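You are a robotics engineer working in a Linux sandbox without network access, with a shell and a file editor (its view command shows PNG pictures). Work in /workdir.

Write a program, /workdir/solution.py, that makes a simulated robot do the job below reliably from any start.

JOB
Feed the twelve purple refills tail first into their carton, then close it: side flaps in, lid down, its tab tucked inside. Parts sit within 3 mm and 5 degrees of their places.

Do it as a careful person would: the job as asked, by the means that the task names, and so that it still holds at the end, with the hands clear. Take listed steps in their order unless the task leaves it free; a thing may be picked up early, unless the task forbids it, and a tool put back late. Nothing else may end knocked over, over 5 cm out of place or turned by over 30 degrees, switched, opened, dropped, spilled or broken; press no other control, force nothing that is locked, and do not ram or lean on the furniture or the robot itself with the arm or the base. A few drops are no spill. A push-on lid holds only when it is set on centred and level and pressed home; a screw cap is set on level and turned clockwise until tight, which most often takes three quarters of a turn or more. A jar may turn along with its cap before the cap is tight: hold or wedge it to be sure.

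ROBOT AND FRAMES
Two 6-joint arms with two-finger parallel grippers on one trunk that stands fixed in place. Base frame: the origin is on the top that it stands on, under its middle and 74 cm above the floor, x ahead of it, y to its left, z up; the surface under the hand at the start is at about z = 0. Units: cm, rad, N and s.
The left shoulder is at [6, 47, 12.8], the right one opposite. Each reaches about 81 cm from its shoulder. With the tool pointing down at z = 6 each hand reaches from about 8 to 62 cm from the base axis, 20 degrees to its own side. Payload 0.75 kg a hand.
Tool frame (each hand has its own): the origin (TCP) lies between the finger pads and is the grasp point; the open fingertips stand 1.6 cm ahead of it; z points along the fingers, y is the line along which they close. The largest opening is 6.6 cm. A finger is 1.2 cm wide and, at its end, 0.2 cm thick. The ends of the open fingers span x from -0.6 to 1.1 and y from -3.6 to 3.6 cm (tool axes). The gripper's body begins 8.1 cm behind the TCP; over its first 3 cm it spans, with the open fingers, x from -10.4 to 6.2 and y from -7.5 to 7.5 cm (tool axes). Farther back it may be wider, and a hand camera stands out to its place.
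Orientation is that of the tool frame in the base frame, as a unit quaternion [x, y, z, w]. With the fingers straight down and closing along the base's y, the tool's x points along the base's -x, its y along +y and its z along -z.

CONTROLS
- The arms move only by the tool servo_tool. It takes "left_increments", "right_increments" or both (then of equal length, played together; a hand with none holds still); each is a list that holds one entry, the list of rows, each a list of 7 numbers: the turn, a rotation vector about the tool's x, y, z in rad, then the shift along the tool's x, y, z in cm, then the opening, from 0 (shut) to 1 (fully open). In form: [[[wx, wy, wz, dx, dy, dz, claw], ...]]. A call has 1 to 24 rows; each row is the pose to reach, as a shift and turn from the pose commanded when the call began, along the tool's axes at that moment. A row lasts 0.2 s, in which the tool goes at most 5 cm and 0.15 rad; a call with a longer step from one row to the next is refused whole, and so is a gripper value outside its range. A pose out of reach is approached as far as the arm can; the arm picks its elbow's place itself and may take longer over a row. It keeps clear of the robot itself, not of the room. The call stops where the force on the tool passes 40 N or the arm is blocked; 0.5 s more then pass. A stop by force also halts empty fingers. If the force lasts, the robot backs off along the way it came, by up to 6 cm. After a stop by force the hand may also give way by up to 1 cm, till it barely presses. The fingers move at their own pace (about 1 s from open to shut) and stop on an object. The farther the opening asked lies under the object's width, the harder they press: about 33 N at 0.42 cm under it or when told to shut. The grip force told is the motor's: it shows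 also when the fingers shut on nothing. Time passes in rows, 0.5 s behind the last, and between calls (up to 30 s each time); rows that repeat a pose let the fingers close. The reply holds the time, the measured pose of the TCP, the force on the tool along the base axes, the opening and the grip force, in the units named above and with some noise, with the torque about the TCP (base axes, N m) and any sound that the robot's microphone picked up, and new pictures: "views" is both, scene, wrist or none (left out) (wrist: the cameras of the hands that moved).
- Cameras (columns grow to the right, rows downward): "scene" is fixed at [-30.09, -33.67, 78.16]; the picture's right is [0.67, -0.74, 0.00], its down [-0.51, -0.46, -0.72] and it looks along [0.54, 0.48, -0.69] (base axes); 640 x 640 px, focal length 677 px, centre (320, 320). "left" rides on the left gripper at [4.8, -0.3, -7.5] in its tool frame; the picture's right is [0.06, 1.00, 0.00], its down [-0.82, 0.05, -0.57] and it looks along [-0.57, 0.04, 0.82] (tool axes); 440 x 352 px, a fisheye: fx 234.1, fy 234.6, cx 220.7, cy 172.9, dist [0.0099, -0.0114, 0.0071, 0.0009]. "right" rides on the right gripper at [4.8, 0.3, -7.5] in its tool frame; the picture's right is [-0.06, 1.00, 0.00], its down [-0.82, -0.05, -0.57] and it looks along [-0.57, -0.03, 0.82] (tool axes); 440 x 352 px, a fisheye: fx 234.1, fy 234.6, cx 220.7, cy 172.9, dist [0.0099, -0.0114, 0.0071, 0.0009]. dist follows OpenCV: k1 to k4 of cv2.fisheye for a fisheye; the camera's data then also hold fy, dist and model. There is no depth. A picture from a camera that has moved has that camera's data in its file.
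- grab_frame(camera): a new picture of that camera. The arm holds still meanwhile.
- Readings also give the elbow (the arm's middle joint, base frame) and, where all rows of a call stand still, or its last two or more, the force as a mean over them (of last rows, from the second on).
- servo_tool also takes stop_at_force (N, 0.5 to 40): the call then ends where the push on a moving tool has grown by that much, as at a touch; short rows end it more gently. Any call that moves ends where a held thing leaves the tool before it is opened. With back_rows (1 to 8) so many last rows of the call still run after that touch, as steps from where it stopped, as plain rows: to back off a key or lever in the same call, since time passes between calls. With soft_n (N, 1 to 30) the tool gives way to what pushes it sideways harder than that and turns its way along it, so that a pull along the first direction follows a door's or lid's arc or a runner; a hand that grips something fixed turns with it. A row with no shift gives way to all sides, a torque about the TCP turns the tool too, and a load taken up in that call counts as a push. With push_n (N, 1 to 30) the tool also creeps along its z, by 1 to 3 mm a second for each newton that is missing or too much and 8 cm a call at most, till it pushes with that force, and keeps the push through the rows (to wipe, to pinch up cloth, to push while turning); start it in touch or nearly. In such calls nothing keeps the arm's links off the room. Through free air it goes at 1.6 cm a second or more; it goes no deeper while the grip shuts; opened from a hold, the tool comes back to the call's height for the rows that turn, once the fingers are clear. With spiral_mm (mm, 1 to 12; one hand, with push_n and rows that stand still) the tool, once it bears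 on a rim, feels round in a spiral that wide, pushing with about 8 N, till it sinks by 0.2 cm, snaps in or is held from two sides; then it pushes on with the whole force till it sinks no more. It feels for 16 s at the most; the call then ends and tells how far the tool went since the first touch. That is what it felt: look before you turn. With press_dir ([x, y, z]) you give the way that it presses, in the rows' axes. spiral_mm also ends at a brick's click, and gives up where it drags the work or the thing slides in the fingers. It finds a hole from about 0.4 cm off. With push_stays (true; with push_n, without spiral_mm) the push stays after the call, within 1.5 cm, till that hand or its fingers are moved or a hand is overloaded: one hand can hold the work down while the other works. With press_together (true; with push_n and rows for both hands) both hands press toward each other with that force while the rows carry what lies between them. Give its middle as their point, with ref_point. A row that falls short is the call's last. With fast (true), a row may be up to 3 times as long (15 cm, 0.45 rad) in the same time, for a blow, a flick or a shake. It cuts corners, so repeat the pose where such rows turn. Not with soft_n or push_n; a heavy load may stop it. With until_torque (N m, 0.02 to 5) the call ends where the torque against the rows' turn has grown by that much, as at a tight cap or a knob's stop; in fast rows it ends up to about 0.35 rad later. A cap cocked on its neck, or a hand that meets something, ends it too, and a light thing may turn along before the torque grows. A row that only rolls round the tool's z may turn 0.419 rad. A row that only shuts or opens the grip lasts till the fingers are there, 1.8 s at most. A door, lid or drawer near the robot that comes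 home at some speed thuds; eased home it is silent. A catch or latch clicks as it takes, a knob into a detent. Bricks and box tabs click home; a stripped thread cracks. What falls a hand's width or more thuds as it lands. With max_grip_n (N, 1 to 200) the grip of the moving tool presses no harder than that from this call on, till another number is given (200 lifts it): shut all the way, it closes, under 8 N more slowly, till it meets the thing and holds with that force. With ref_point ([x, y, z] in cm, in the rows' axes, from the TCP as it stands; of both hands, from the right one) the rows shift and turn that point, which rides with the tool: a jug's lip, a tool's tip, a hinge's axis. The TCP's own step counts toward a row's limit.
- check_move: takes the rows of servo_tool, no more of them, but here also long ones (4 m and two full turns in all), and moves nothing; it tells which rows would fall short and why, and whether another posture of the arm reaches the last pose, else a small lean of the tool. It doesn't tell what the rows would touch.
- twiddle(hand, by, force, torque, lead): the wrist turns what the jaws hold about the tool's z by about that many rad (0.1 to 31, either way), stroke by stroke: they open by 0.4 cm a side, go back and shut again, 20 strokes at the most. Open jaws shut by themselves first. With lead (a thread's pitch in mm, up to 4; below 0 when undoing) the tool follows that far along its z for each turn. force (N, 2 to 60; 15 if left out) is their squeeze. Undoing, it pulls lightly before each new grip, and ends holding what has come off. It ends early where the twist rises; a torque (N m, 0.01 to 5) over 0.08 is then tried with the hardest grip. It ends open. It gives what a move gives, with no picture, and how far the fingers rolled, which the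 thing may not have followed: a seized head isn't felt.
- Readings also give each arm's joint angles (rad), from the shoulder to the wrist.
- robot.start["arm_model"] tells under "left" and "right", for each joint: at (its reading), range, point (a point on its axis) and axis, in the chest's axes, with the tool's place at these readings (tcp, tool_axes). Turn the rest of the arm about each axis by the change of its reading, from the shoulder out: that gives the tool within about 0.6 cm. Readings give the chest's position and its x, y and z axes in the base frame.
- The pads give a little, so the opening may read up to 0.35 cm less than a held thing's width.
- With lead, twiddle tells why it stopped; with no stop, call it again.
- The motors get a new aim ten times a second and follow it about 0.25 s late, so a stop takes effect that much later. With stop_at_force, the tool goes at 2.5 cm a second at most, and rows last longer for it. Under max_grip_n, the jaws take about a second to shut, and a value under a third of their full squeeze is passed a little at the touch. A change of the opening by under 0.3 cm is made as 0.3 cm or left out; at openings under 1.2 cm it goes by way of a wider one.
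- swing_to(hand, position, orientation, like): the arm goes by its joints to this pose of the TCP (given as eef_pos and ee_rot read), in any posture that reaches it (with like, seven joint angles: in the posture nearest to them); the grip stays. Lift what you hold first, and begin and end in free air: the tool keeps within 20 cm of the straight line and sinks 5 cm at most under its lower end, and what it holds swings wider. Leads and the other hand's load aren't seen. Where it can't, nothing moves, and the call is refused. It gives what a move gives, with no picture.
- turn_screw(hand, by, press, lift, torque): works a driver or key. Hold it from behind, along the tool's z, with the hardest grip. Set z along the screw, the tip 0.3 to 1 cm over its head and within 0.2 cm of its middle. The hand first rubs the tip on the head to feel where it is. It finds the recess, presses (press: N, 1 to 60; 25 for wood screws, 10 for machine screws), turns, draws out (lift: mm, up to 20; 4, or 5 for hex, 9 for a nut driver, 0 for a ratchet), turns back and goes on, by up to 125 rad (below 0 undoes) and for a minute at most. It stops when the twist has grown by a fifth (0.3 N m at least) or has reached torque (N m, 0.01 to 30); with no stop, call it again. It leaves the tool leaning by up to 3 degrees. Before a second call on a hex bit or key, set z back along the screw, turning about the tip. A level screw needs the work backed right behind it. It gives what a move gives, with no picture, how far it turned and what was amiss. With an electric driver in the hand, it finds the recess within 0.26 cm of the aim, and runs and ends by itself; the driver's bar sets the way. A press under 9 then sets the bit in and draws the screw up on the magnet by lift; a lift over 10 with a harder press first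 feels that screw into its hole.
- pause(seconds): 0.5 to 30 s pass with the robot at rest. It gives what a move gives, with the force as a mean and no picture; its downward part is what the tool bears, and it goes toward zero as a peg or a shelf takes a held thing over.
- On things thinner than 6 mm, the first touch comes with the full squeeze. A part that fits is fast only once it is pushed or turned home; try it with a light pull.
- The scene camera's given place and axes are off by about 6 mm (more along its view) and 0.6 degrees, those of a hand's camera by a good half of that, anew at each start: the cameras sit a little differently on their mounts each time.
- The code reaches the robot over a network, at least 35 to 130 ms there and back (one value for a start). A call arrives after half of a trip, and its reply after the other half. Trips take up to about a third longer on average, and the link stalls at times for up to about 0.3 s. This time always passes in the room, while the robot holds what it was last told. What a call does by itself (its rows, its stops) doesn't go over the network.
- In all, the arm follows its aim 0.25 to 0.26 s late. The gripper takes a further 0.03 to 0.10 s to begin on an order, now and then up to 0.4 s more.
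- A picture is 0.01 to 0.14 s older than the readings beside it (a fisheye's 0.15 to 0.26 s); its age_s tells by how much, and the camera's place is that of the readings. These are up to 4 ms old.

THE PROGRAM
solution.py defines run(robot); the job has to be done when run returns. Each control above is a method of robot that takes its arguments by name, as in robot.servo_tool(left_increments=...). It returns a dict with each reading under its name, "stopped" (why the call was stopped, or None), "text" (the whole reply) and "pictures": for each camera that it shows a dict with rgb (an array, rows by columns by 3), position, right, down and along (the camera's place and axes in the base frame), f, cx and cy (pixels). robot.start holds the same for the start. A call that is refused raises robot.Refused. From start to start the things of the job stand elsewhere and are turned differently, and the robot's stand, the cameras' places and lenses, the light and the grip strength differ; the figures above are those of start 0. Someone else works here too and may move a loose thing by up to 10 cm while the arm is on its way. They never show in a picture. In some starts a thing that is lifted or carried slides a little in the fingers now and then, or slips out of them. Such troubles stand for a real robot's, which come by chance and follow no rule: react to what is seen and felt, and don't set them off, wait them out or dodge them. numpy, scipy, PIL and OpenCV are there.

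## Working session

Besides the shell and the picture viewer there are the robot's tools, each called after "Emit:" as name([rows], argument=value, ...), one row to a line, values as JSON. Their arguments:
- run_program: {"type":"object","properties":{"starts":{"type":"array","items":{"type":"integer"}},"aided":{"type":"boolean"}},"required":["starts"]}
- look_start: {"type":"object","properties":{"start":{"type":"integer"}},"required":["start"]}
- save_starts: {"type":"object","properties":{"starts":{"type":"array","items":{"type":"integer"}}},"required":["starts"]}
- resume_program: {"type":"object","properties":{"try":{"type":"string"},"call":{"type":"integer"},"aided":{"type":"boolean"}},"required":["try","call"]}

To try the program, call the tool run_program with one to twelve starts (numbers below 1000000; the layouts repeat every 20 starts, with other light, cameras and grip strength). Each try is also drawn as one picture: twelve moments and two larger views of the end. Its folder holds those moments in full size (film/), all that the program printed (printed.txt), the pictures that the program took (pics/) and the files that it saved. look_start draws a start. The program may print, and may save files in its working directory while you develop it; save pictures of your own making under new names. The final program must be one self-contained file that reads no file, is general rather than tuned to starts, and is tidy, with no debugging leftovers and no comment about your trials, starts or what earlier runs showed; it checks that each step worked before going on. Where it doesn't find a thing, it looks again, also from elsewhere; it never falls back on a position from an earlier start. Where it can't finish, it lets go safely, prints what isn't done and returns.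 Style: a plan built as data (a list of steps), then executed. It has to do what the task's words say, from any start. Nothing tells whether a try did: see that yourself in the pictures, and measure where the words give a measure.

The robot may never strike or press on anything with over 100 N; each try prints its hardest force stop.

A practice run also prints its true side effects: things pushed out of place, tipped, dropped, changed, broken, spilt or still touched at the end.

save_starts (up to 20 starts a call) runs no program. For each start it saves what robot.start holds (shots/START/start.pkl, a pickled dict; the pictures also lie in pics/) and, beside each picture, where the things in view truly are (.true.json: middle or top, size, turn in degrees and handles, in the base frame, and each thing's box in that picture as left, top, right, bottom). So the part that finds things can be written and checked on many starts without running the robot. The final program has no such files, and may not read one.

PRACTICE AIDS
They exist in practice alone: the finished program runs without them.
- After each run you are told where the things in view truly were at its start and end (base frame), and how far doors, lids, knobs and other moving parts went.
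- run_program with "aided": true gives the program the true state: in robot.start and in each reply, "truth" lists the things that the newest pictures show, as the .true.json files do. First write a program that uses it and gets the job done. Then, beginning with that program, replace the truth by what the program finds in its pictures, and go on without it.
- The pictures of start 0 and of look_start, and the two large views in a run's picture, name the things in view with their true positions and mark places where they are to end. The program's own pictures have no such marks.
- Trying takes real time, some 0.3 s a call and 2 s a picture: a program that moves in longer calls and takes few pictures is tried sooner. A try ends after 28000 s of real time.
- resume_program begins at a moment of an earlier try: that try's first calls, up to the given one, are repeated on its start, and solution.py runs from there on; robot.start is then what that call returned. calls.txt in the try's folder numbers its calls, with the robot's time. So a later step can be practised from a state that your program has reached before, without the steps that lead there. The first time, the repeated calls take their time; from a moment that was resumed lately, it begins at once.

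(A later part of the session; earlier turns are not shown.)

```bash
cd /workdir; cat src/a_geo.py src/b_board.py
```

```text
"""Feeds twelve refills into their carton and closes it.

All poses are given in the frame of the work board: its origin is on the table under the carton,
x points to the lid's hinge, y along the racks, z up. Lengths are in cm.
"""
import copy

import cv2
import numpy as np
from scipy.linalg import block_diag
from scipy.ndimage import map_coordinates
from scipy.spatial.distance import cdist
from scipy.spatial.transform import Rotation

# ---------------------------------------------------------------- geometry


def unit(v):
    return np.asarray(v, float) / np.linalg.norm(v)


def turn(rotvec):
    return cv2.Rodrigues(np.asarray(rotvec, float))[0]


def turn_of(R):
    return Rotation.from_matrix(R).as_rotvec()


def axes(z, x):
    z = unit(z)
    x = unit(np.asarray(x, float) - z * np.dot(x, z))
    return np.stack([x, np.cross(z, x), z], 1)


class Camera:
    """A pinhole or fisheye camera at position p with axes R (right, down, along)."""

    def __init__(self, picture):
        self.rgb = picture["rgb"]
        self.p = np.array(picture["position"], float)
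        self.R = axes(picture["along"], picture["right"])
        self.f = np.array([picture["f"], picture.get("fy", picture["f"])], float)
        self.c = np.array([picture["cx"], picture["cy"]], float)
        self.k = np.array(picture["dist"], float) if picture.get("model") == "fisheye" else None

    def at(self, p, R):
        other = copy.copy(self)
        other.p, other.R = p, R
        return other

    def nudged(self, step):
        return self.at(self.p + step[:3], turn(step[3:]) @ self.R)

    def _bulge(self, angle):
        return np.polyval([*self.k[::-1], 1], angle * angle)

    def project(self, points):
        q = (np.asarray(points, float) - self.p) @ self.R
        if self.k is None:
            return q[..., :2] / q[..., 2:] * self.f + self.c
        r = np.linalg.norm(q[..., :2], axis=-1, keepdims=True) + 1e-12
        angle = np.arctan2(r, q[..., 2:])
        return q[..., :2] / r * angle * self._bulge(angle) * self.f + self.c

    def rays(self, pixels):
        m = (np.asarray(pixels, float) - self.c) / self.f
        if self.k is None:
            d = np.concatenate([m, np.ones_like(m[..., :1])], -1)
        else:
            r = np.linalg.norm(m, axis=-1, keepdims=True) + 1e-12
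            angle = r
            for _ in range(5):
                angle = r / self._bulge(angle)
            d = np.concatenate([m / r * np.sin(angle), np.cos(angle)], -1)
        return d @ self.R.T / np.linalg.norm(d, axis=-1, keepdims=True)

    def normals(self, points, tangents):
        """Pixels of points on edges, the edges' normals there, and their pixels per cm."""
        uv = self.project(points)
        t = (self.project(points + 0.02 * tangents) - uv) / 0.02
        scale = np.linalg.norm(t, axis=1) + 1e-9
        return uv, np.stack([-t[:, 1], t[:, 0]], 1) / scale[:, None], scale

    def slopes(self, points, normals):
        """How far points move along their normals in the picture as the camera is nudged."""
        uv = self.project(points)
        return np.stack([((self.nudged(e * 1e-4).project(points) - uv) * normals).sum(1) / 1e-4
                         for e in np.eye(6)], 1)


def sample(image, uv):
    return map_coordinates(image, [uv[..., 1], uv[..., 0]], order=1, mode="nearest")


def blurred(image, sigma=0.7):
    return cv2.GaussianBlur(image.astype(np.float32), (0, 0), sigma)


def warmth(rgb):
    """Red less blue: high on wood, low on the mat."""
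    image = blurred(rgb)
    return image[..., 0] - image[..., 2]


def steepest_rise(image, uv, normals, reach):
    """Offset along each normal of the steepest rise of the image, and its height."""
    s = np.arange(-reach - 1, reach + 1.01, 0.5)
    profile = sample(image, uv[:, None] + s[None, :, None] * normals[:, None])
    rise, s = profile[:, 4:] - profile[:, :-4], s[2:-2]
    j = np.clip((rise * (1 - 0.3 * (s / reach) ** 2)).argmax(1), 1, len(s) - 2)
    a, b, c = (rise[np.arange(len(j)), j + i] for i in (-1, 0, 1))
    return s[j] + 0.5 * np.clip(0.5 * (a - c) / np.minimum(a - 2 * b + c, -1e-6), -1, 1), b


def robust_step(slopes, offsets, scale, stiffness, strain):
    """The step that explains the offsets, outliers aside, against a prior already off by strain."""
    step = np.zeros(slopes.shape[1])
    for _ in range(8):
        w = 1 / (1 + ((offsets - slopes @ step) / scale) ** 2)
        step = np.linalg.solve(slopes.T @ (slopes * w[:, None]) + stiffness,
                               slopes.T @ (w * offsets) - stiffness @ strain)
    return step, offsets - slopes @ step


# ---------------------------------------------------------------- the work board

RIM, HALF_X, HALF_Y = 20.1, 2.27, 2.63     # the carton's mouth
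FLOOR = 1.5                                # the carton's floor
FLAP, LID, TAB = 1.85, 4.1, 1.3            # lengths from the creases
LENGTH, WIDTH, SLOT_FOOT = 18.0, 2.7, 1.3  # a refill, and where its tail stands in a rack
SLOTS = [(x, side * y) for y in (22.5, 18.0, 13.5) for x in (-4.0, 4.0) for side in (1, -1)]

# The mat, the carton's holder and the four racks, as pairs of opposite corners.
BLOCKS = np.array([((-8.37, -26.86, 0.829), (8.37, 26.86, 0.83)),
                   ((-3.83, -4.22, 0.83), (3.83, 4.22, 6.97))]
                  + [((x - 1.62, y - 7.21, 0.83), (x + 1.62, y + 7.21, 6.02))
                     for x in (-4, 4) for y in (-18, 18)])
CARTON = [((-2.5, -2.85, 6), (2.5, 2.85, 20.2)), ((-2.1, -3.7, 20), (2.3, 3.7, 22)),
          ((2, -2.8, 20), (3.4, 2.8, 22.5)), ((3, -2.8, 21.5), (5.3, 2.8, 25))]
EDGE_NOISE = 1.5                           # px, allowing for errors that neighbours share
EDGE_BIAS = 0.48                           # px by which wood bleeds into the mat


def block_edges(step):
    """Points along all edges of the blocks, their directions and their blocks' numbers."""
    rows = []
    for i, (low, high) in enumerate(BLOCKS):
        for a in range(3):
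            u, v = (a + 1) % 3, (a + 2) % 3
            n = max(1, int((high[a] - low[a]) / step))
            for pu in (low[u], high[u]):
                for pv in (low[v], high[v]):
                    part = np.zeros((n, 7))
                    part[:, a] = low[a] + (high[a] - low[a]) * (np.arange(n) + 0.5) / n
                    part[:, u], part[:, v], part[:, 3 + a], part[:, 6] = pu, pv, 1, i
                    rows.append(part)
    rows = np.concatenate(rows)
    return rows[:, :3], rows[:, 3:6], rows[:, 6].astype(int)


EDGES = block_edges(0.6)


def first_hit(origin, rays, boxes):
    """The number of the box that each ray meets first (-1: none), and the distance."""
    d = np.where(abs(rays) < 1e-9, 1e-9, rays)[:, None, :]
    a, b = (boxes[None, :, 0] - origin) / d, (boxes[None, :, 1] - origin) / d
    near, far = np.minimum(a, b).max(-1), np.maximum(a, b).min(-1)
    t = np.where((near < far) & (near > 0), near, 1e3)
    return np.where(t.min(1) < 1e3, t.argmin(1), -1), t.min(1)


def solids(slots):
    """The blocks and all that stands on them and may hide them."""
    refills = [((x - 0.3, y - 1.45, 6), (x + 0.3, y + 1.45, 19.4)) for x, y in slots]
    return np.concatenate([BLOCKS, np.array(CARTON + refills, float)])


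def outline(camera, slots, free):
    """Edge points at which wood borders on the mat in this view, with normals toward the wood."""
    points, tangents, block = EDGES
    low, high = BLOCKS[block, 0], BLOCKS[block, 1]
    facing = ((points <= low + 1e-6) & (camera.p < low)) | ((points >= high - 1e-6) & (camera.p > high))
    uv, n, scale = camera.normals(points, tangents)
    keep = np.where(block == 0, points[:, 2] >= high[:, 2] - 1e-6, facing.sum(1) == 1)
    keep &= ((points - camera.p) @ camera.R[:, 2] > 1) & (scale > 0.6)
    keep &= ((uv > 4) & (uv < np.array(free.shape[::-1]) - 5)).all(1) & (sample(free, uv) > 0.5)
    points, uv, n, block, facing = points[keep], uv[keep], n[keep], block[keep], facing[keep]
    ahead, behind = (first_hit(camera.p, camera.rays(uv + s * n), solids(slots))[0] for s in (2.5, -2.5))
    keep = (ahead == 0) != (behind == 0)
    keep &= np.where(ahead == 0, behind, ahead) == np.where(block == 0, -1, block)
    n = n * np.where(ahead == 0, -1, 1)[:, None]
    inward = camera.rays(uv + 2 * n)
    beside = camera.p + inward * first_hit(camera.p, inward, BLOCKS)[1][:, None]
    keep &= (block == 0) | ((abs(beside - points) * facing).sum(1) < 0.01)
    return points[keep], uv[keep], n[keep]


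def contrast(image, free, uv, normals, gap):
    """Mean rise of the image across many candidate outlines at once."""
    def pick(source, q):
        return source[np.clip(q[..., 1] + 0.5, 0, source.shape[0] - 1).astype(int),
                      np.clip(q[..., 0] + 0.5, 0, source.shape[1] - 1).astype(int)]
    rise = pick(image, uv + gap * normals) - pick(image, uv - gap * normals)
    limit = 0.5 * np.ptp(np.percentile(image, [10, 90]))
    return (np.clip(rise, -limit, limit) * pick(free, uv)).mean(-1)


def aim(camera, slots, free, span):
    """Turns the camera, by up to span degrees about each axis, onto the board's outline."""
    points, uv, n = (a[::2] for a in outline(camera, slots, np.ones_like(free)))
    if len(points) < 20:
        return camera
    steps = np.radians(np.arange(-span, span + 0.01, 1.0))
    grid = np.array([(a, b, c) for a in steps for b in steps for c in steps[::2]])
    flow = np.stack([(camera.nudged(np.r_[0, 0, 0, camera.R @ e * 0.02]).project(points) - uv) / 0.02
                     for e in np.eye(3)], -1)
    score = contrast(blurred(warmth(camera.rgb), 1.5), free, uv + np.einsum("nij,gj->gni", flow, grid), n, 3)
    return camera.nudged(np.r_[0, 0, 0, camera.R @ grid[score.argmax()]])


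def fit_board(camera, slots, free, prior, stiffness):
    """The camera laid onto the outline, the share of it that matches, and how firmly it holds."""
    image = warmth(camera.rgb)
    for reach in (8, 5, 3, 2, 2, 2):
        points, uv, n = outline(camera, slots, free)
        if len(points) < 40:
            return camera, 0.0, None
        offset, rise = steepest_rise(image, uv, n, reach)
        good = rise > max(2.0, 0.25 * np.percentile(rise, 75))
        strain = np.r_[camera.p - prior.p, turn_of(camera.R @ prior.R.T)]
        slopes = camera.slopes(points[good], n[good])
        step, rest = robust_step(slopes, offset[good] - EDGE_BIAS, max(0.5, reach / 4), stiffness, strain)
        camera = camera.nudged(step)
    slopes = slopes[abs(rest) < 0.7]
    return camera, len(slopes) / len(points), slopes.T @ slopes


def find_board(picture, slots):
    """The board's origin and axes in the base frame from a scene picture, or None."""
    camera = Camera(picture)
    free = np.ones(camera.rgb.shape[:2], np.float32)
    image = blurred(warmth(camera.rgb), 2.5)
    middle = np.array([24.0, 0, 0])
    shifts = np.array([(x, y, 0) for x in np.arange(-16, 16.1) for y in np.arange(-20, 20.1)])
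    best = []
    for yaw in np.radians(np.arange(-30, 31, 3)):
        R = turn([0, 0, yaw])
        view = camera.at(R.T @ (camera.p - middle), R.T @ camera.R)
        points, _, n = (a[::2] for a in outline(view, slots, free))
        if len(points) > 20:
            score = contrast(image, free, view.project(points + (shifts @ R)[:, None]), n, 4)
            best.append((score.max(), middle + shifts[score.argmax()], R))
    for _, origin, R in sorted(best, key=lambda b: -b[0])[:3]:
        view = camera.at(R.T @ (camera.p - origin), R.T @ camera.R)
        view, match, _ = fit_board(view, slots, free, view, np.diag([0.1] * 3 + [30.0] * 3))
        if match > 0.45:
            R = camera.R @ view.R.T
            origin = camera.p - R @ view.p
            ray = unit(origin - camera.p)
            return origin - ray * origin[2] / ray[2], turn([0, 0, turn_of(R)[2]])
    return None
```

```bash
cd /workdir; cat src/c_arm.py src/z_dbg.py src/y_close.py src/e23.py; cat mk.sh st.sh
```

```text
# ---------------------------------------------------------------- the arms

OPENING = 6.6
# A finger's outline as its hand's camera sees it, wide open, in the tool frame.
FINGER = np.array([[1.852, 5.299, -3.171], [0.858, 3.332, 1.637], [-0.105, 3.286, 1.532], [-2.067, 3.772, -4.5]])
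TIP = np.array([-0.1, 0, 1.55])            # the lowest corner of the shut fingers
POSTURE = [0.8, -0.4, 0, 2.0, 0.5, 0.9, 2.3]
DEAD_BAND = np.array([4, 8, 5.5, 3.5, 3.5, 3.5]) * 1e-3   # rad that a joint trails its aim by friction


class Trouble(Exception):
    """A step could not be done."""


def camera_mount(picture, p, R):
    """A hand camera's true pose in its tool frame, from the outline of the open fingers."""
    given = Camera(picture)
    given = given.at(R.T @ (given.p - p), R.T @ given.R)
    image = np.sqrt(blurred(given.rgb).mean(2))
    points, tangents = [], []
    for side in (1, -1):
        corners = FINGER * [1, side, 1]
        for i, (first, last, count) in enumerate([(0.05, 0.92, 14), (0.25, 0.75, 5), (0.04, 0.95, 24)]):
            edge = corners[i + 1] - corners[i]
            points += [corners[i] + t * edge for t in np.linspace(first, last, count)]
            tangents += [side * unit(edge)] * count
    points, tangents = np.array(points), np.array(tangents)
    stiffness = np.diag(1 / np.array([0.9, 0.9, 1.2, 0.0105, 0.0105, 0.0105]) ** 2)
    strain = np.zeros(6)
    for reach in (20, 12, 6, 3, 2):
        camera = given.nudged(strain)
        uv, n, _ = camera.normals(points, tangents)
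        offset, rise = steepest_rise(image, uv, n, reach)
        good = rise > 0.3 * np.median(rise)
        strain = strain + robust_step(camera.slopes(points[good], n[good]), offset[good],
                                      max(0.5, reach / 5), stiffness, strain)[0]
    return given.nudged(strain)


def past_fingers(mount, width):
    """1 where a hand's camera sees past its own fingers, else 0."""
    height, breadth = mount.rgb.shape[:2]
    free = np.ones((height, breadth), np.uint8)
    for side, far in ((1, breadth + 50), (-1, -50)):
        a, b, c, d = (FINGER - [0, (OPENING - width) / 2, 0]) * [1, side, 1]
        uv = mount.project([a, (a + b) / 2, b, c, d, d + 0.45 * (d - c)])
        corners = np.vstack([[far, uv[0, 1] - 12], uv[0] - [0, 10], uv[1:],
                             [uv[-1, 0], height + 50], [far, height + 50]])
        cv2.fillPoly(free, [np.round(corners).astype(np.int32)], 0)
    return cv2.erode(free, np.ones((9, 9), np.uint8)).astype(np.float32)


class Offsets:
    """How far a hand truly is from its readings (a shift and a turn, base frame).

    This is a smooth function of the hand's pose, learnt from all its pictures as a Gaussian
    process. The board may drift meanwhile; its age counts how far it may have done so.
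    """

    SPREAD = np.diag(np.array([1.2, 1.2, 1.2, 0.05, 0.05, 0.05]) ** 2)
    DRIFT = np.diag(np.array([0.01, 0.01, 0, 0, 0, 0.0002]) ** 2)

    def __init__(self):
        self.seen, self.firmness, self.pull = np.zeros((0, 13)), [], []
        self.weights, self.gain = np.zeros(0), np.zeros((0, 0))

    @staticmethod
    def key(p, R, age):
        return np.r_[p / 40, R.ravel() / 1.8, age][None]

    def kernel(self, a, b):
        d = cdist(a[:, :12], b[:, :12])
        smooth = 1 + np.exp(-d * d / 2) + 0.003 * np.exp(-3 * d)
        return np.kron(smooth, self.SPREAD) + np.kron(np.minimum.outer(a[:, 12], b[:, 12]), self.DRIFT)

    def mean(self, key):
        return self.kernel(key, self.seen) @ self.weights

    def doubt(self, key):
        k = self.kernel(key, self.seen)
        return self.kernel(key, key) - k @ self.gain @ k.T

    def learn(self, key, offset, firmness):
        """Takes in the offset that a picture gave when weighed against what was known."""
        self.pull.append(firmness @ offset + np.linalg.solve(self.doubt(key), offset - self.mean(key)))
        self.firmness.append(firmness)
        self.seen = np.vstack([self.seen, key])
        firm = block_diag(*self.firmness)
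        inverse = np.linalg.inv(np.eye(len(firm)) + firm @ self.kernel(self.seen, self.seen))
        self.weights, self.gain = inverse @ np.concatenate(self.pull), inverse @ firm


class Arm:
    """One arm, steered in the board's frame. Its camera tells how far the readings are off."""

    def __init__(self, cell, name):
        self.cell, self.robot, self.name = cell, cell.robot, name
        self.side = 1 if name == "left" else -1
        self.model = {key: np.array(value) for key, value in self.robot.start["arm_model"][name].items()}
        self.aim = self.reading()
        self.claw = min(1.0, self.width() / OPENING)
        self.slack = np.zeros(6)
        self.mount = None
        self.offsets = Offsets()

    def reading(self):
        state = self.cell.state
        return (np.array(state[self.name + "_eef_pos"], float),
                Rotation.from_quat(state[self.name + "_ee_rot"]).as_matrix())

    def width(self):
        return self.cell.state[self.name + "_grip_width"]

    def joints(self):
        return np.array(self.cell.state[self.name + "_joint angles"], float)

    def pose(self):
        """Where the tool truly is on the board."""
        p, R = self.reading()
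        offset = self.offsets.mean(Offsets.key(p, R, self.cell.age))
        return self.cell.axes.T @ (p + offset[:3] - self.cell.origin), self.cell.axes.T @ turn(offset[3:]) @ R

    def as_read(self, p, R):
        """What the readings are where the tool truly is at this pose on the board."""
        true = read = self.cell.origin + self.cell.axes @ p, self.cell.axes @ R
        for _ in range(3):
            offset = self.offsets.mean(Offsets.key(*read, self.cell.age))
            read = true[0] - offset[:3], turn(-offset[3:]) @ true[1]
        return read

    def tilted(self, tilt, roll=0.0):
        """Fingers closing along x, leaning by tilt toward this arm, their ends swung to +x by roll."""
        s, c = np.sin(np.radians(tilt)), np.cos(np.radians(tilt))
        return turn([0, -np.radians(roll), 0]) @ axes([0, -self.side * s, -c], [0, -self.side * c, s])

    def jacobian(self, joints):
        model, R, t, lines = self.model, np.eye(3), np.zeros(3), []
        for axis, point, angle in zip(model["axis"], model["point"], joints - model["at"]):
            lines.append((R @ axis, R @ point + t))
            step = turn(axis * angle)
            t, R = t + R @ (point - step @ point), R @ step
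        tcp = R @ model["tcp"] + t
        return np.array([np.r_[np.cross(a, tcp - o), a] for a, o in lines if a.any()]).T

    def rows(self, way, speed, start=None):
        """Aims that lead the tool along the way, each joint's friction allowed for.

        The way begins where the tool is, or at start, where it would be if nothing held it back.
        """
        joints = self.joints()
        driven = self.model["axis"].any(1)
        p, R = self.reading() if start is None else self.as_read(*start)
        lead, lead_turn, slack = self.aim[0] - p, self.aim[1] @ R.T, self.slack
        for goal, goal_R in (self.as_read(np.asarray(q, float), Q) for q, Q in way):
            step = np.r_[goal - p, turn_of(goal_R @ R.T)]
            count = int(max(np.linalg.norm(step[:3]) / speed, np.linalg.norm(step[3:]) / 0.1)) + 1
            for _ in range(count):
                p, R = p + step[:3] / count, turn(step[3:] / count) @ R
                J = self.jacobian(joints)
                change = np.linalg.lstsq(J, step / count, rcond=1e-4)[0]
                joints[driven] += change
                slack = np.where(abs(change) * count > 0.001, DEAD_BAND * np.sign(change), slack)
                extra = J @ (slack - self.slack)
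                yield p + lead + extra[:3], turn(extra[3:]) @ lead_turn @ R, slack

    def play(self, aims, **options):
        """Sends the aims; False where the robot stopped short."""
        for i in range(0, len(aims), 24):
            p0, R0 = self.aim
            part = aims[i:i + 24]
            rows = [[*map(float, turn_of(R0.T @ R)), *map(float, R0.T @ (p - p0)), float(self.claw)]
                    for p, R, _ in part]
            reply = self.cell.call("servo_tool", **{self.name + "_increments": [rows]}, **options)
            self.aim, self.slack = part[-1][:2], part[-1][2]
            if reply["stopped"]:
                self.aim = self.reading()
                return False
        return True

    def move(self, *way, speed=2.5, claw=None, **options):
        """Goes through the poses (position, axes) at speed cm a row."""
        if claw is not None:
            self.claw = claw
        aims = list(self.rows(way, speed))
        return self.play(aims + aims[-1:], **options)

    def settle(self, p, R, within=0.1, tries=3, speed=1.5):
        for _ in range(tries):
            now, now_R = self.pose()
            if np.linalg.norm(now - p) < within and np.linalg.norm(turn_of(R @ now_R.T)) < within / 15:
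                break
            self.move((p, R), speed=speed)

    def creep(self, point, goal):
        """Edges a point of the tool frame to an x and y by shoulder and elbow, which slip least."""
        for _ in range(16):
            p, R = self.pose()
            gap = goal - (p + R @ point)[:2]
            if abs(gap).max() < 0.07:
                break
            J = self.jacobian(self.joints())[:, [0, 2]]
            motion = self.cell.axes.T @ (J[:3] + np.cross(J[3:].T, self.reading()[1] @ point).T)
            change = np.linalg.solve(motion[:2], gap)
            change = np.where(abs(change) > 0.001, np.clip(change, -0.003, 0.003), 0)
            slack = self.slack.copy()
            slack[[0, 2]] = np.where(change, DEAD_BAND[[0, 2]] * np.sign(change), slack[[0, 2]])
            step = J @ (change + 0.3 * (slack - self.slack)[[0, 2]])
            self.play([(self.aim[0] + step[:3], turn(step[3:]) @ self.aim[1], slack)] * 2)

    def grip(self, claw, rows=4, **options):
        self.claw = claw
        return self.play([(*self.aim, self.slack)] * rows, **options)

    def swing(self, p, R):
        p, R = self.as_read(np.asarray(p, float), R)
        self.cell.call("swing_to", hand=self.name, position=p.tolist(), like=POSTURE,
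                       orientation=Rotation.from_matrix(R).as_quat().tolist())
        self.aim, self.slack = (p, R), np.zeros(6)

    def camera(self):
        """A new picture, placed on the board by the readings."""
        p, R = self.pose()
        return Camera(self.cell.picture(self.name)).at(p + R @ self.mount.p, R @ self.mount.R)

    def locate(self):
        """Corrects the readings by a picture of the board; returns the camera, or None."""
        cell, guess = self.cell, self.camera()
        p, R = self.reading()
        key, free = Offsets.key(p, R, cell.age), past_fingers(self.mount, self.width())
        to_nudge = np.kron(np.eye(2), cell.axes.T)
        to_nudge[:3, 3:] = cell.axes.T @ np.cross(np.eye(3), R @ self.mount.p).T
        doubt = to_nudge @ self.offsets.doubt(key) @ to_nudge.T
        span = min(9, int(np.degrees(3 * np.sqrt(doubt.diagonal()[3:].max()))))
        start = aim(guess, cell.slots, free, span) if span > 1 else guess
        camera, match, firmness = fit_board(start, cell.slots, free, guess, EDGE_NOISE ** 2 * np.linalg.inv(doubt))
        self.match = match
        if match < 0.6:
            return None
        true_R = cell.axes @ camera.R @ self.mount.R.T
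        offset = np.r_[cell.origin + cell.axes @ camera.p - true_R @ self.mount.p - p, turn_of(true_R @ R.T)]
        self.offsets.learn(key, offset, to_nudge.T @ firmness @ to_nudge / EDGE_NOISE ** 2)
        cell.age += 1
        return camera


class Cell:
    """The robot, its newest readings and what is known of the board."""

    def __init__(self, robot):
        self.robot, self.state = robot, dict(robot.start)
        self.origin, self.axes = np.zeros(3), np.eye(3)
        self.slots, self.age = list(SLOTS), 0
        self.arms = {name: Arm(self, name) for name in ("left", "right")}

    def call(self, control, **arguments):
        reply = getattr(self.robot, control)(**arguments)
        self.state.update(reply)
        return reply

    def picture(self, camera):
        return self.call("grab_frame", camera=camera)["pictures"][camera]


# ---- development hooks
import pickle
np.set_printoptions(precision=2,suppress=True,linewidth=170)
class D: n=0; truth=None; O=None; log=[]; cell=None; seen={}; loud=True; keep=True
_call=Cell.call
def call(self,control,**a):
    r=_call(self,control,**a); D.n+=1; D.cell=self
    if D.O is None and self.robot.start.get('truth'):
        D.O=np.array([18.8,0.5,0])
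        for t in self.robot.start['truth']:
            if t['name'].endswith('lid'): D.O=np.array([18.8,t['pivot'][1],0])
    if r.get('truth') and control=='grab_frame': D.truth=r['truth']
    if r.get('stopped'): print(f'[{D.n}] STOP',r['stopped'][:70])
    if control!='grab_frame':
        for w in ('hear','sound','click','thud'):
            if w in r['text']: print(f'[{D.n}] SOUND',[l for l in r['text'].split('\n') if w in l]); break
    return r
Cell.call=call
def keep(arm,cam,tag):
    pickle.dump(dict(rgb=cam.rgb,p=cam.p,R=cam.R,f=cam.f,c=cam.c,k=cam.k,arm=arm.name,pose=arm.pose(),mount=(arm.mount.p,arm.mount.R),truth=D.truth,O=D.O,slots=list(arm.cell.slots),
        poses={h:a.pose() for h,a in arm.cell.arms.items()},state={k:v for k,v in arm.cell.state.items() if k not in('pictures','arm_model','text','truth')}),open(f'{D.n:04d}_{arm.name[0]}_{tag}.pkl','wb'))
_locate=Arm.locate
def locate(self,*a,**k):
    import sys; tag=sys._getframe(1).f_code.co_name
    p0,R0=self.pose(); cam=_locate(self,*a,**k); p,R=self.pose()
    msg=(f'[{D.n}] {self.name[0]} {tag}','LOST' if cam is None else '',p,'jump',p-p0,np.degrees(turn_of(R@R0.T)).round(1),'m',round(getattr(self,'match',0),2))
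    print(*msg,file=open('locate.txt','a'))
    if D.loud or cam is None: print(*msg)
    if cam is not None and D.keep: keep(self,cam,tag)
    return cam
Arm.locate=locate
def tr(what='pr',tag=''):
    if D.truth is None: return
    parts={};ref=[]
    for t in D.truth:
        c=np.array(t['centre'])-D.O
        if 'now' in t: parts[t['name'][18:]]=t['now']; parts.update({'hinge':(np.array(t['pivot'])-D.O).round(1).tolist()} if t['name'].endswith('lid') else {})
        elif 'leaflet' in t['name'] or 'board' in t['name']: pass
        elif 'carton' in t['name']: parts['carton']=(c.round(1).tolist(),t['yaw'],t['tilt'])
        elif not any(np.linalg.norm(c-[x,y,10.3])<.25 for x,y in SLOTS): ref.append((round(c[0],1),round(c[1],1),round(c[2],1),t['tilt']))
    print(f'[{D.n}]   {tag}',dict(sorted(parts.items())) if 'p' in what else '',' '.join('(%g %g %g|%g)'%r for r in sorted(ref,key=lambda r:(r[1]>0,-r[0]))) if 'r' in what else '')
def state_of(cell):
    import zlib,base64
    d=dict(cell={k:v for k,v in cell.__dict__.items() if k not in('robot','state','arms')},O=D.O,n=D.n,arms={h:dict({k:v for k,v in a.__dict__.items() if k not in('cell','robot','mount','offsets')},
        mount={k:v for k,v in a.mount.__dict__.items() if k!='rgb'},offsets=(a.offsets.seen,a.offsets.firmness,a.offsets.pull)) for h,a in cell.arms.items()})
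    print('STATE',D.n,repr(base64.b85encode(zlib.compress(pickle.dumps(d)))),file=open(f'state_{D.n}.txt','w'))
def restore(robot,S):
    import zlib,base64
    S=pickle.loads(zlib.decompress(base64.b85decode(S)))
    robot.start.setdefault('arm_model',{h:S['arms'][h]['model'] for h in S['arms']})
    if 'left_eef_pos' not in robot.start: robot.start.update(robot.pause(seconds=.5))
    cell=Cell(robot); cell.__dict__.update(S['cell']); D.n=S['n']; D.O=S['O']
    for h,a in cell.arms.items():
        s=dict(S['arms'][h]); m=Camera.__new__(Camera); m.__dict__.update(s.pop('mount')); m.rgb=np.zeros((352,440,3),np.uint8); a.mount=m
        o=a.offsets; o.seen,o.firmness,o.pull=s.pop('offsets'); a.__dict__.update(s)
        firm=block_diag(*o.firmness); inv=np.linalg.inv(np.eye(len(firm))+firm@o.kernel(o.seen,o.seen)); o.weights,o.gain=inv@np.concatenate(o.pull),inv@firm
    return cell
def begin(robot):
    cell=Cell(robot); cell.origin,cell.axes=find_board(robot.start['pictures']['scene'],SLOTS)
    for h,a in cell.arms.items(): a.mount=camera_mount(robot.start['pictures'][h],*a.reading())
    for h,a in cell.arms.items():
        p,R=a.pose(); a.move(([8,a.side*max(22,abs(p[1])),33],R))
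    for h,a in cell.arms.items():
        a.swing([0,20*a.side,30],a.tilted(40)); a.locate(); a.settle([0,20*a.side,30],a.tilted(40),.3); a.locate()
    return cell
def must(a):
    if a.locate() is None: raise Trouble('lost')
def at(a,x,y,h,w=0,roll=0,tilt=55):
    """pose with the FRONT fingertip's inner corner at x,y,RIM+h"""
    R=a.tilted(tilt,roll); c=turn([0,-np.radians(roll),0])[:,0]
    return np.array([x,y*a.side,RIM+h])+c*w/2-R@TIP,R
def tips(a):
    p,R=a.pose(); c=R[:,1]*np.sign(R[0,1]); w=a.width()
    return 'F %s B %s'%((p+R@TIP-c*w/2)-[0,0,RIM],(p+R@TIP+c*w/2)[[0,2]]-[0,RIM])
def glide(a,A,B,n,blind=False):
    """from one (x,y,h,w,roll,tilt) to another in n rows, the opening in step"""
    way=[np.array(A)+(np.array(B)-np.array(A))*(i+1)/n for i in range(n)]
    aims=list(a.rows([at(a,*q) for q in way],9,at(a,*A) if blind else None)); assert len(aims)==n,(len(aims),n)
    p0,R0=a.aim
    rows=[[*map(float, turn_of(R0.T @ R)), *map(float, R0.T @ (p - p0)), float(q[3]/6.6)] for (p,R,_),q in zip(aims,way)]
    a.cell.call('servo_tool',**{a.name+'_increments':[rows+rows[-1:]]}); a.aim,a.slack,a.claw=aims[-1][:2],aims[-1][2],B[3]/6.6
def run(robot):
    D.loud=False; D.keep=False
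    cell=begin(robot); L,Rr=cell.arms.values()
    for a in (L,Rr): a.move(([0,25*a.side,29],a.tilted(40)))
    for a in (L,Rr):
        R=a.tilted(40); a.move(([0,10*a.side,29],R),([-1,-a.side,27],R)); must(a); a.move(([-1,-a.side,38.5],R)); must(a)
        a.move(([0,25*a.side,29],R))
    try: fill(cell)
    except Trouble as e: print('TROUBLE',e)
    cell.picture('scene'); inside()
    state_of(cell)
def must(a):
    if a.locate() is None: raise Trouble('lost')
def inside(**k):
    T=[(*(t['centre']-D.O),t['tilt']) for t in D.truth if 'refill' in t['name'] and 'carton' not in t['name'] and abs(t['centre'][1]-D.O[1])<4 and 'board' not in t['name']]
    print(f'[{D.n}]',' '.join('(%.1f %.1f|%g)'%(t[0],t[1],t[3]) for t in sorted(T,key=lambda t:(t[1]>0,-t[0]))),**k)
def fill(cell):
    L,Rr=cell.arms.values(); log=open('log.txt','w')
    for i in range(12):
        a=L if i%4 in (0,3) else Rr; sg=a.side; R=a.tilted(40); k=i//2
        sx,sy=next(s for s in cell.slots if s[1]*sg>0)
        g=np.array([sx,sy+.6*sg,19.0])
        a.move(([sx,sy,26],R),(g+[0,0,3.3],R),claw=.4); must(a); a.settle(g+[0,0,3.3],R,.3,1)
        a.move((g,R),speed=1.2); a.settle(g,R,.15,2); must(a)
        a.grip(0,5); p,Rt=a.pose()
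        if a.width()<.03: raise Trouble('missed')
        foot=Rt.T@(np.array([sx,sy,SLOT_FOOT])-p); foot[1]=0; up=Rt.T@[0,0,1.]; up[1]=0; up=unit(up)
        cell.slots.remove((sx,sy))
        def held(f,lean=0):
            Q=axes([np.sin(np.radians(lean)),0,np.cos(np.radians(lean))],[0,1,0])@axes(up,R.T@[0,1,0]).T
            return np.array(f,float)-Q@foot,Q
        def ends():
            p,Rt=a.pose(); return p+Rt@foot,p+Rt@(foot+18*up)
        def say(tag):
            cell.picture('scene'); f,h=ends(); c=(f+h)/2; t=min((np.array(t['centre'])-D.O for t in D.truth if 'refill' in t['name']),key=lambda v:np.linalg.norm(v-c),default=c*np.nan)
            print(i,tag,f,h[:2],'t-p',(t-c).round(2),a.width(),'yaw %.1f'%np.degrees(np.arcsin(a.pose()[1][1,1]*np.sign(a.pose()[1][0,1]))),file=log)
            if not np.linalg.norm(t-c)<.5: print(i,tag,'OFF',(t-c).round(1),'w',a.width())
            if a.width()<.03: raise Trouble('dropped')
        def bring(goal,tol,n,speed,lean=0):
            for _ in range(n):
                f,h=ends()
                if (abs(f-goal)<tol).all() and (abs(h-f-[.314*lean,0,18])<[.2,.2,1]).all(): break
                a.move(held(goal,lean),speed=speed)
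        a.move((p+[0,0,6],Rt),speed=1.2); say('lift')
        xf=1.35-.64*k-.22*(i%2); xe=np.clip(xf-.4,-1.75,0); y=-1.22*sg; ye=-1.15*sg
        a.move(held([sx,sy,21.8]))
        a.move(held([-3.8,6.5*sg,21.6]),held([-3.8,ye,21.6]))
        a.move(held([xe,ye,21.3]),speed=1); bring([xe,ye,20.9],[.15,.2,.6],6,1); say('over')
        a.move(held([xe,ye,18.3]),speed=.5)
        if ends()[0][2]>19.0: a.move(held(ends()[0]-[0,0,.8]),speed=.5)
        if ends()[0][2]>19.1: say('jam'); raise Trouble('jam')
        xl=max(xf-.4,-2.1); lean=1.8
        if not a.move(held([xe+.3*(xl-xe),-1.1*sg,14],.5),held([xl,-1.1*sg,8],1.3),held([xl,-1.1*sg,5.2],lean),speed=.8): raise Trouble('stop')
        must(a)
        bring([max(xf-.25,-2.1),-1.1*sg,4.6 if i<4 else 4.1],[.25,.2,.3],3,.4,lean); say('near')
        a.creep(foot,[xf,y]); say('down')
        a.grip(.12,4); p,Rt=a.pose(); a.move((p+[0,0,2.5],Rt),speed=1); a.move(([.5,0,26],R),claw=.8); D.keep=True; must(a); D.keep=False; inside(file=log,flush=True)
        a.move(([0,25*sg,29],R) if i%2==0 or i==11 else ([0,12*sg,27],R))
#!/bin/sh
cd /workdir/src; cat "$@" > ../solution.py
#!/bin/sh
# st.sh run call -> src/s_state.py
sed 's/^STATE [0-9]* /S=/' /workdir/runs/$1/state_$2.txt > /workdir/src/s_state.py
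```

```bash
cd /workdir; for s in 0 7; do echo == $s; cat runs/031_start$s/printed.txt; cat runs/031_start$s/log.txt; done; ls runs/031_start0 | head -50
```

```text
== 0
TROUBLE jam
[319] (1.8 -1.2|89) (1.0 -1.0|88) (0.5 -1.1|88) (-0.3 -1.1|87) (-0.8 -1.1|86) (1.6 1.4|88) (1.1 1.3|88) (0.2 1.3|87) (-0.2 1.3|87) (-2.1 1.4|89)
0 lift [-4.1  22.61  7.19] [-4.09 22.57] t-p [0.1  0.01 0.01] 0.1 yaw 0.2
0 over [-0.1  -1.17 21.41] [-0.02 -1.21] t-p [ 0.16 -0.21 -0.11] 0.1 yaw -0.3
0 near [ 1.18 -1.25  4.52] [ 1.73 -1.18] t-p [-0.15 -0.18 -0.02] 0.1 yaw 0.4
0 down [ 1.33 -1.23  4.76] [ 2.04 -1.09] t-p [-0.08 -0.14 -0.05] 0.1 yaw 0.9
[53] (1.8 -1.3|87)
1 lift [ -3.87 -22.65   7.33] [ -4.02 -22.68] t-p [0.04 0.07 0.07] 0.1 yaw -0.6
1 over [ 0.04  1.34 20.79] [0.07 1.31] t-p [-0.05  0.08 -0.19] 0.1 yaw 0.0
1 near [0.83 1.14 4.6 ] [1.4  1.12] t-p [-0.02  0.07 -0.09] 0.1 yaw 0.0
1 down [1.09 1.2  4.7 ] [1.66 1.2 ] t-p [-0.08  0.1  -0.09] 0.1 yaw 0.2
[83] (1.8 -1.2|87) (1.6 1.3|87)
2 lift [  4.04 -22.67   7.24] [  4.07 -22.63] t-p [0.04 0.05 0.06] 0.1 yaw -0.1
2 over [-0.12  1.28 21.44] [-0.02  1.19] t-p [-0.03  0.07 -0.04] 0.1 yaw -0.2
2 near [0.62 1.01 4.6 ] [1.2  1.07] t-p [-0.01  0.06  0.  ] 0.1 yaw 0.2
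2 down [0.69 1.24 4.41] [1.26 1.16] t-p [-0.07  0.1  -0.01] 0.1 yaw 0.0
[108] (1.8 -1.2|87) (1.6 1.3|87) (1.1 1.2|87)
3 lift [ 3.99 22.58  7.31] [ 4.01 22.56] t-p [ 0.1   0.03 -0.01] 0.1 yaw 0.1
3 over [-0.12 -1.25 21.25] [ 0.01 -1.25] t-p [ 0.16 -0.05 -0.05] 0.1 yaw 0.2
3 near [ 0.12 -1.13  4.4 ] [ 0.74 -1.12] t-p [0.07 0.02 0.01] 0.1 yaw -0.1
3 down [ 0.46 -1.24  4.68] [ 1.03 -1.15] t-p [ 0.05 -0.01 -0.08] 0.1 yaw 0.1
[134] (1.8 -1.2|87) (0.9 -1.0|87) (1.6 1.3|87) (1.2 1.1|87)
4 lift [-4.34 18.34  7.28] [-4.19 18.27] t-p [ 0.06 -0.1   0.02] 0.1 yaw 0.1
4 over [-0.4  -1.12 21.17] [-0.38 -1.21] t-p [ 0.19 -0.23 -0.07] 0.1 yaw -0.4
4 near [-0.13 -1.07  4.17] [ 0.38 -1.  ] t-p [-0.02 -0.17 -0.06] 0.1 yaw -0.1
4 down [ 0.11 -1.24  4.24] [ 0.62 -1.08] t-p [-0.06 -0.14 -0.04] 0.1 yaw 0.1
[166] (1.8 -1.3|88) (1.0 -1.1|87) (0.4 -1.3|88) (1.6 1.2|87) (1.1 1.1|87)
5 lift [ -3.96 -18.32   7.18] [ -4.01 -18.3 ] t-p [-0.01  0.11  0.02] 0.07 yaw 0.1
5 over [-0.59  1.25 21.4 ] [-0.58  1.29] t-p [-0.02  0.13 -0.1 ] 0.07 yaw 0.1
5 near [-0.42  1.11  4.15] [0.14 1.12] t-p [-0.06  0.08 -0.05] 0.07 yaw 0.3
5 down [-0.22  1.17  4.05] [0.37 1.16] t-p [ 0.02  0.03 -0.05] 0.07 yaw -0.2
[200] (1.9 -1.2|88) (1.1 -1.0|87) (0.6 -1.2|87) (1.7 1.4|87) (1.2 1.2|87) (0.3 1.3|87)
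6 lift [  4.06 -18.31   6.93] [  3.99 -18.15] t-p [-0.02  0.13  0.07] 0.07 yaw 0.1
6 over [-0.92  1.18 20.9 ] [-0.93  1.06] t-p [-0.07  0.08 -0.1 ] 0.07 yaw -0.3
6 near [-0.85  1.25  4.12] [-0.23  1.14] t-p [-0.06  0.11 -0.02] 0.07 yaw 0.1
6 down [-0.64  1.22  4.02] [0.04 1.16] t-p [-0.    0.11  0.09] 0.07 yaw -0.4
[233] (1.9 -1.2|88) (1.1 -1.0|87) (0.6 -1.2|87) (1.7 1.4|87) (1.2 1.2|87) (0.3 1.3|87) (-0.4 1.3|89)
7 lift [ 4.14 18.02  7.41] [ 4.13 18.05] t-p [-0.04 -0.03 -0.01] 0.1 yaw -0.1
7 over [-1.14 -1.21 20.96] [-1.15 -1.22] t-p [ 0.15 -0.09 -0.06] 0.1 yaw -0.1
7 near [-1.01 -1.13  4.16] [-0.44 -1.14] t-p [ 0.02  0.03 -0.05] 0.1 yaw -0.1
7 down [-0.75 -1.23  4.14] [-0.2  -1.18] t-p [-0.03  0.01 -0.04] 0.1 yaw 0.1
[263] (1.9 -1.2|88) (1.1 -1.1|87) (0.6 -1.2|87) (-0.3 -1.2|86) (1.7 1.3|87) (1.2 1.2|87) (0.3 1.2|87) (-0.1 1.2|87)
8 lift [-3.6  13.56  7.23] [-3.84 13.49] t-p [ 0.02 -0.03 -0.03] 0.07 yaw 0.2
8 over [-1.52 -1.24 21.01] [-1.58 -1.16] t-p [ 0.15 -0.1  -0.11] 0.07 yaw -0.0
8 near [-1.28 -1.01  4.08] [-0.76 -1.04] t-p [ 0.02  0.03 -0.08] 0.07 yaw 0.5
8 down [-1.22 -1.25  4.1 ] [-0.67 -1.17] t-p [ 0.05  0.01 -0.09] 0.07 yaw 0.3
[295] (1.9 -1.2|88) (1.1 -1.1|87) (0.6 -1.2|87) (-0.2 -1.2|86) (-0.7 -1.2|86) (1.7 1.3|87) (1.2 1.2|87) (0.3 1.2|87) (-0.1 1.2|87)
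9 lift [ -4.01 -13.48   7.45] [ -3.9  -13.49] t-p [ 0.05 -0.01 -0.05] 0.1 yaw 0.3
9 over [-1.85  1.07 20.83] [-1.82  1.07] t-p [-0.16  0.03 -0.13] 0.1 yaw 0.1
9 jam [-1.93  1.72 19.78] [-1.97  1.36] t-p [-0.15 -0.14 -0.08] 0.1 yaw -0.4
== 7
TROUBLE jam
[284] (1.9 -1.4|88) (1.1 -1.4|88) (0.5 -1.4|87) (-0.3 -1.4|87) (-1.6 -1.7|90) (1.7 1.0|88) (1.2 1.0|88) (0.4 1.0|87) (-0.1 0.9|87)
0 lift [-4.05 22.6   7.33] [-3.97 22.58] t-p [ 0.11 -0.09 -0.03] 0.1 yaw 0.3
0 over [-0.11 -1.25 21.4 ] [-0.06 -1.23] t-p [ 0.08 -0.26 -0.2 ] 0.1 yaw -0.0
0 near [ 1.01 -1.27  4.72] [ 1.61 -1.13] t-p [-0.01 -0.1  -0.12] 0.1 yaw 0.0
0 down [ 1.3  -1.2   4.45] [ 1.95 -1.09] t-p [ 0.07 -0.05 -0.05] 0.1 yaw 0.3
[52] (1.8 -1.3|88)
1 lift [ -4.3  -22.73   6.86] [ -4.11 -22.52] t-p [ 0.01  0.03 -0.06] 0.07 yaw 0.7
1 over [-0.03  1.06 21.43] [0.06 1.15] t-p [-0.02  0.1  -0.13] 0.07 yaw -0.0
1 near [0.9  0.99 4.52] [1.44 1.03] t-p [-0.07  0.09 -0.02] 0.07 yaw 0.2
1 down [1.15 1.18 4.69] [1.67 1.16] t-p [-0.01  0.13  0.01] 0.07 yaw -0.1
[80] (1.8 -1.2|88) (1.6 1.3|87)
2 lift [  3.42 -22.72   7.25] [  3.53 -22.61] t-p [-0.08  0.06 -0.05] 0.1 yaw 0.0
2 over [-0.12  1.29 20.99] [-0.12  1.23] t-p [-0.08  0.14 -0.19] 0.1 yaw 0.1
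2 near [0.52 1.17 4.62] [1.05 1.12] t-p [ 0.02  0.06 -0.02] 0.1 yaw 0.1
2 down [0.75 1.25 4.8 ] [1.29 1.19] t-p [-0.02  0.08  0.01] 0.1 yaw 0.0
[113] (1.9 -1.2|88) (1.6 1.3|87) (1.2 1.3|87)
3 lift [ 4.09 22.78  7.34] [ 4.19 22.74] t-p [ 0.06 -0.06 -0.04] 0.14 yaw -0.0
3 over [-0.02 -1.32 21.48] [ 0.05 -1.35] t-p [ 0.08 -0.26 -0.18] 0.14 yaw -0.2
3 near [ 0.27 -1.14  4.66] [ 0.83 -1.04] t-p [-0.05 -0.11 -0.15] 0.14 yaw 0.2
3 down [ 0.48 -1.27  4.84] [ 1.04 -1.15] t-p [-0.06 -0.09 -0.13] 0.14 yaw 0.4
[136] (1.9 -1.3|88) (1.0 -1.3|86) (1.7 1.2|87) (1.2 1.1|87)
4 lift [-4.02 18.35  6.97] [-3.96 18.23] t-p [-0.01 -0.19  0.03] 0.1 yaw -0.1
4 over [-0.43 -1.32 21.32] [-0.35 -1.32] t-p [ 0.09 -0.38 -0.12] 0.1 yaw -0.2
4 near [ 0.17 -1.14  4.07] [ 0.62 -1.13] t-p [ 0.   -0.16 -0.07] 0.1 yaw 0.4
4 down [ 0.23 -1.42  4.21] [ 0.68 -1.3 ] t-p [-0.06 -0.04 -0.01] 0.1 yaw 0.3
[179] (1.9 -1.3|88) (1.0 -1.2|87) (0.6 -1.3|87) (1.7 1.2|87) (1.2 1.2|87)
5 lift [ -4.19 -18.19   6.7 ] [ -4.11 -17.87] t-p [-0.05  0.13  0.  ] 0.03 yaw -0.0
5 over [-0.64  1.17 21.32] [-0.49  1.16] t-p [-0.03  0.13 -0.12] 0.03 yaw -0.4
5 near [-0.25  1.02  4.08] [0.22 0.99] t-p [-0.09  0.09  0.03] 0.03 yaw -0.0
5 down [-0.09  1.17  4.2 ] [0.34 1.17] t-p [-0.13  0.13  0.01] 0.03 yaw 0.0
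[210] (1.9 -1.2|88) (1.1 -1.1|87) (0.6 -1.2|86) (1.7 1.3|87) (1.2 1.3|87) (0.3 1.3|86)
6 lift [  4.06 -17.91   7.17] [  4.1  -17.87] t-p [-0.08 -0.01  0.03] 0.07 yaw -0.1
6 over [-0.9   1.14 20.98] [-1.    1.11] t-p [-0.05 -0.02 -0.08] 0.07 yaw -0.3
6 near [-0.86  1.02  4.07] [-0.21  1.16] t-p [-0.06  0.01  0.04] 0.07 yaw 0.1
6 down [-0.61  1.18  4.14] [0.07 1.17] t-p [-0.03  0.03  0.07] 0.07 yaw -0.4
[238] (1.9 -1.2|88) (1.1 -1.1|87) (0.6 -1.2|86) (1.7 1.3|87) (1.2 1.3|87) (0.3 1.3|86) (-0.2 1.2|86)
7 lift [ 4.05 18.2   7.12] [ 4.07 18.  ] t-p [ 0.04 -0.1  -0.02] 0.07 yaw -0.1
7 over [-1.23 -1.05 21.44] [-1.21 -1.05] t-p [ 0.12 -0.25 -0.14] 0.07 yaw 0.0
7 near [-1.01 -0.94  4.18] [-0.43 -0.98] t-p [ 0.02 -0.04 -0.07] 0.07 yaw -0.1
7 down [-0.77 -1.22  4.39] [-0.08 -1.1 ] t-p [ 0.03 -0.04 -0.08] 0.07 yaw 0.3
[267] (1.9 -1.3|88) (1.1 -1.3|87) (0.6 -1.3|87) (-0.2 -1.3|86) (1.7 1.2|87) (1.2 1.2|87) (0.4 1.2|86) (-0.1 1.1|86)
8 lift [-4.07 13.91  7.12] [-4.   13.76] t-p [ 0.04 -0.13 -0.02] 0.1 yaw -0.1
8 over [-1.65 -1.34 20.67] [-1.58 -1.36] t-p [ 0.12 -0.25 -0.17] 0.1 yaw -0.0
8 jam [-1.61 -1.69 19.81] [-1.76 -1.32] t-p [ 0.09 -0.2  -0.11] 0.1 yaw 0.1
0053_l_must.pkl
0083_r_must.pkl
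0108_r_must.pkl
0134_l_must.pkl
0166_l_must.pkl
0200_r_must.pkl
0233_r_must.pkl
0263_l_must.pkl
0295_l_must.pkl
calls.txt
film
film.png
locate.txt
log.txt
pics
printed.txt
solution.py
state_319.txt
```

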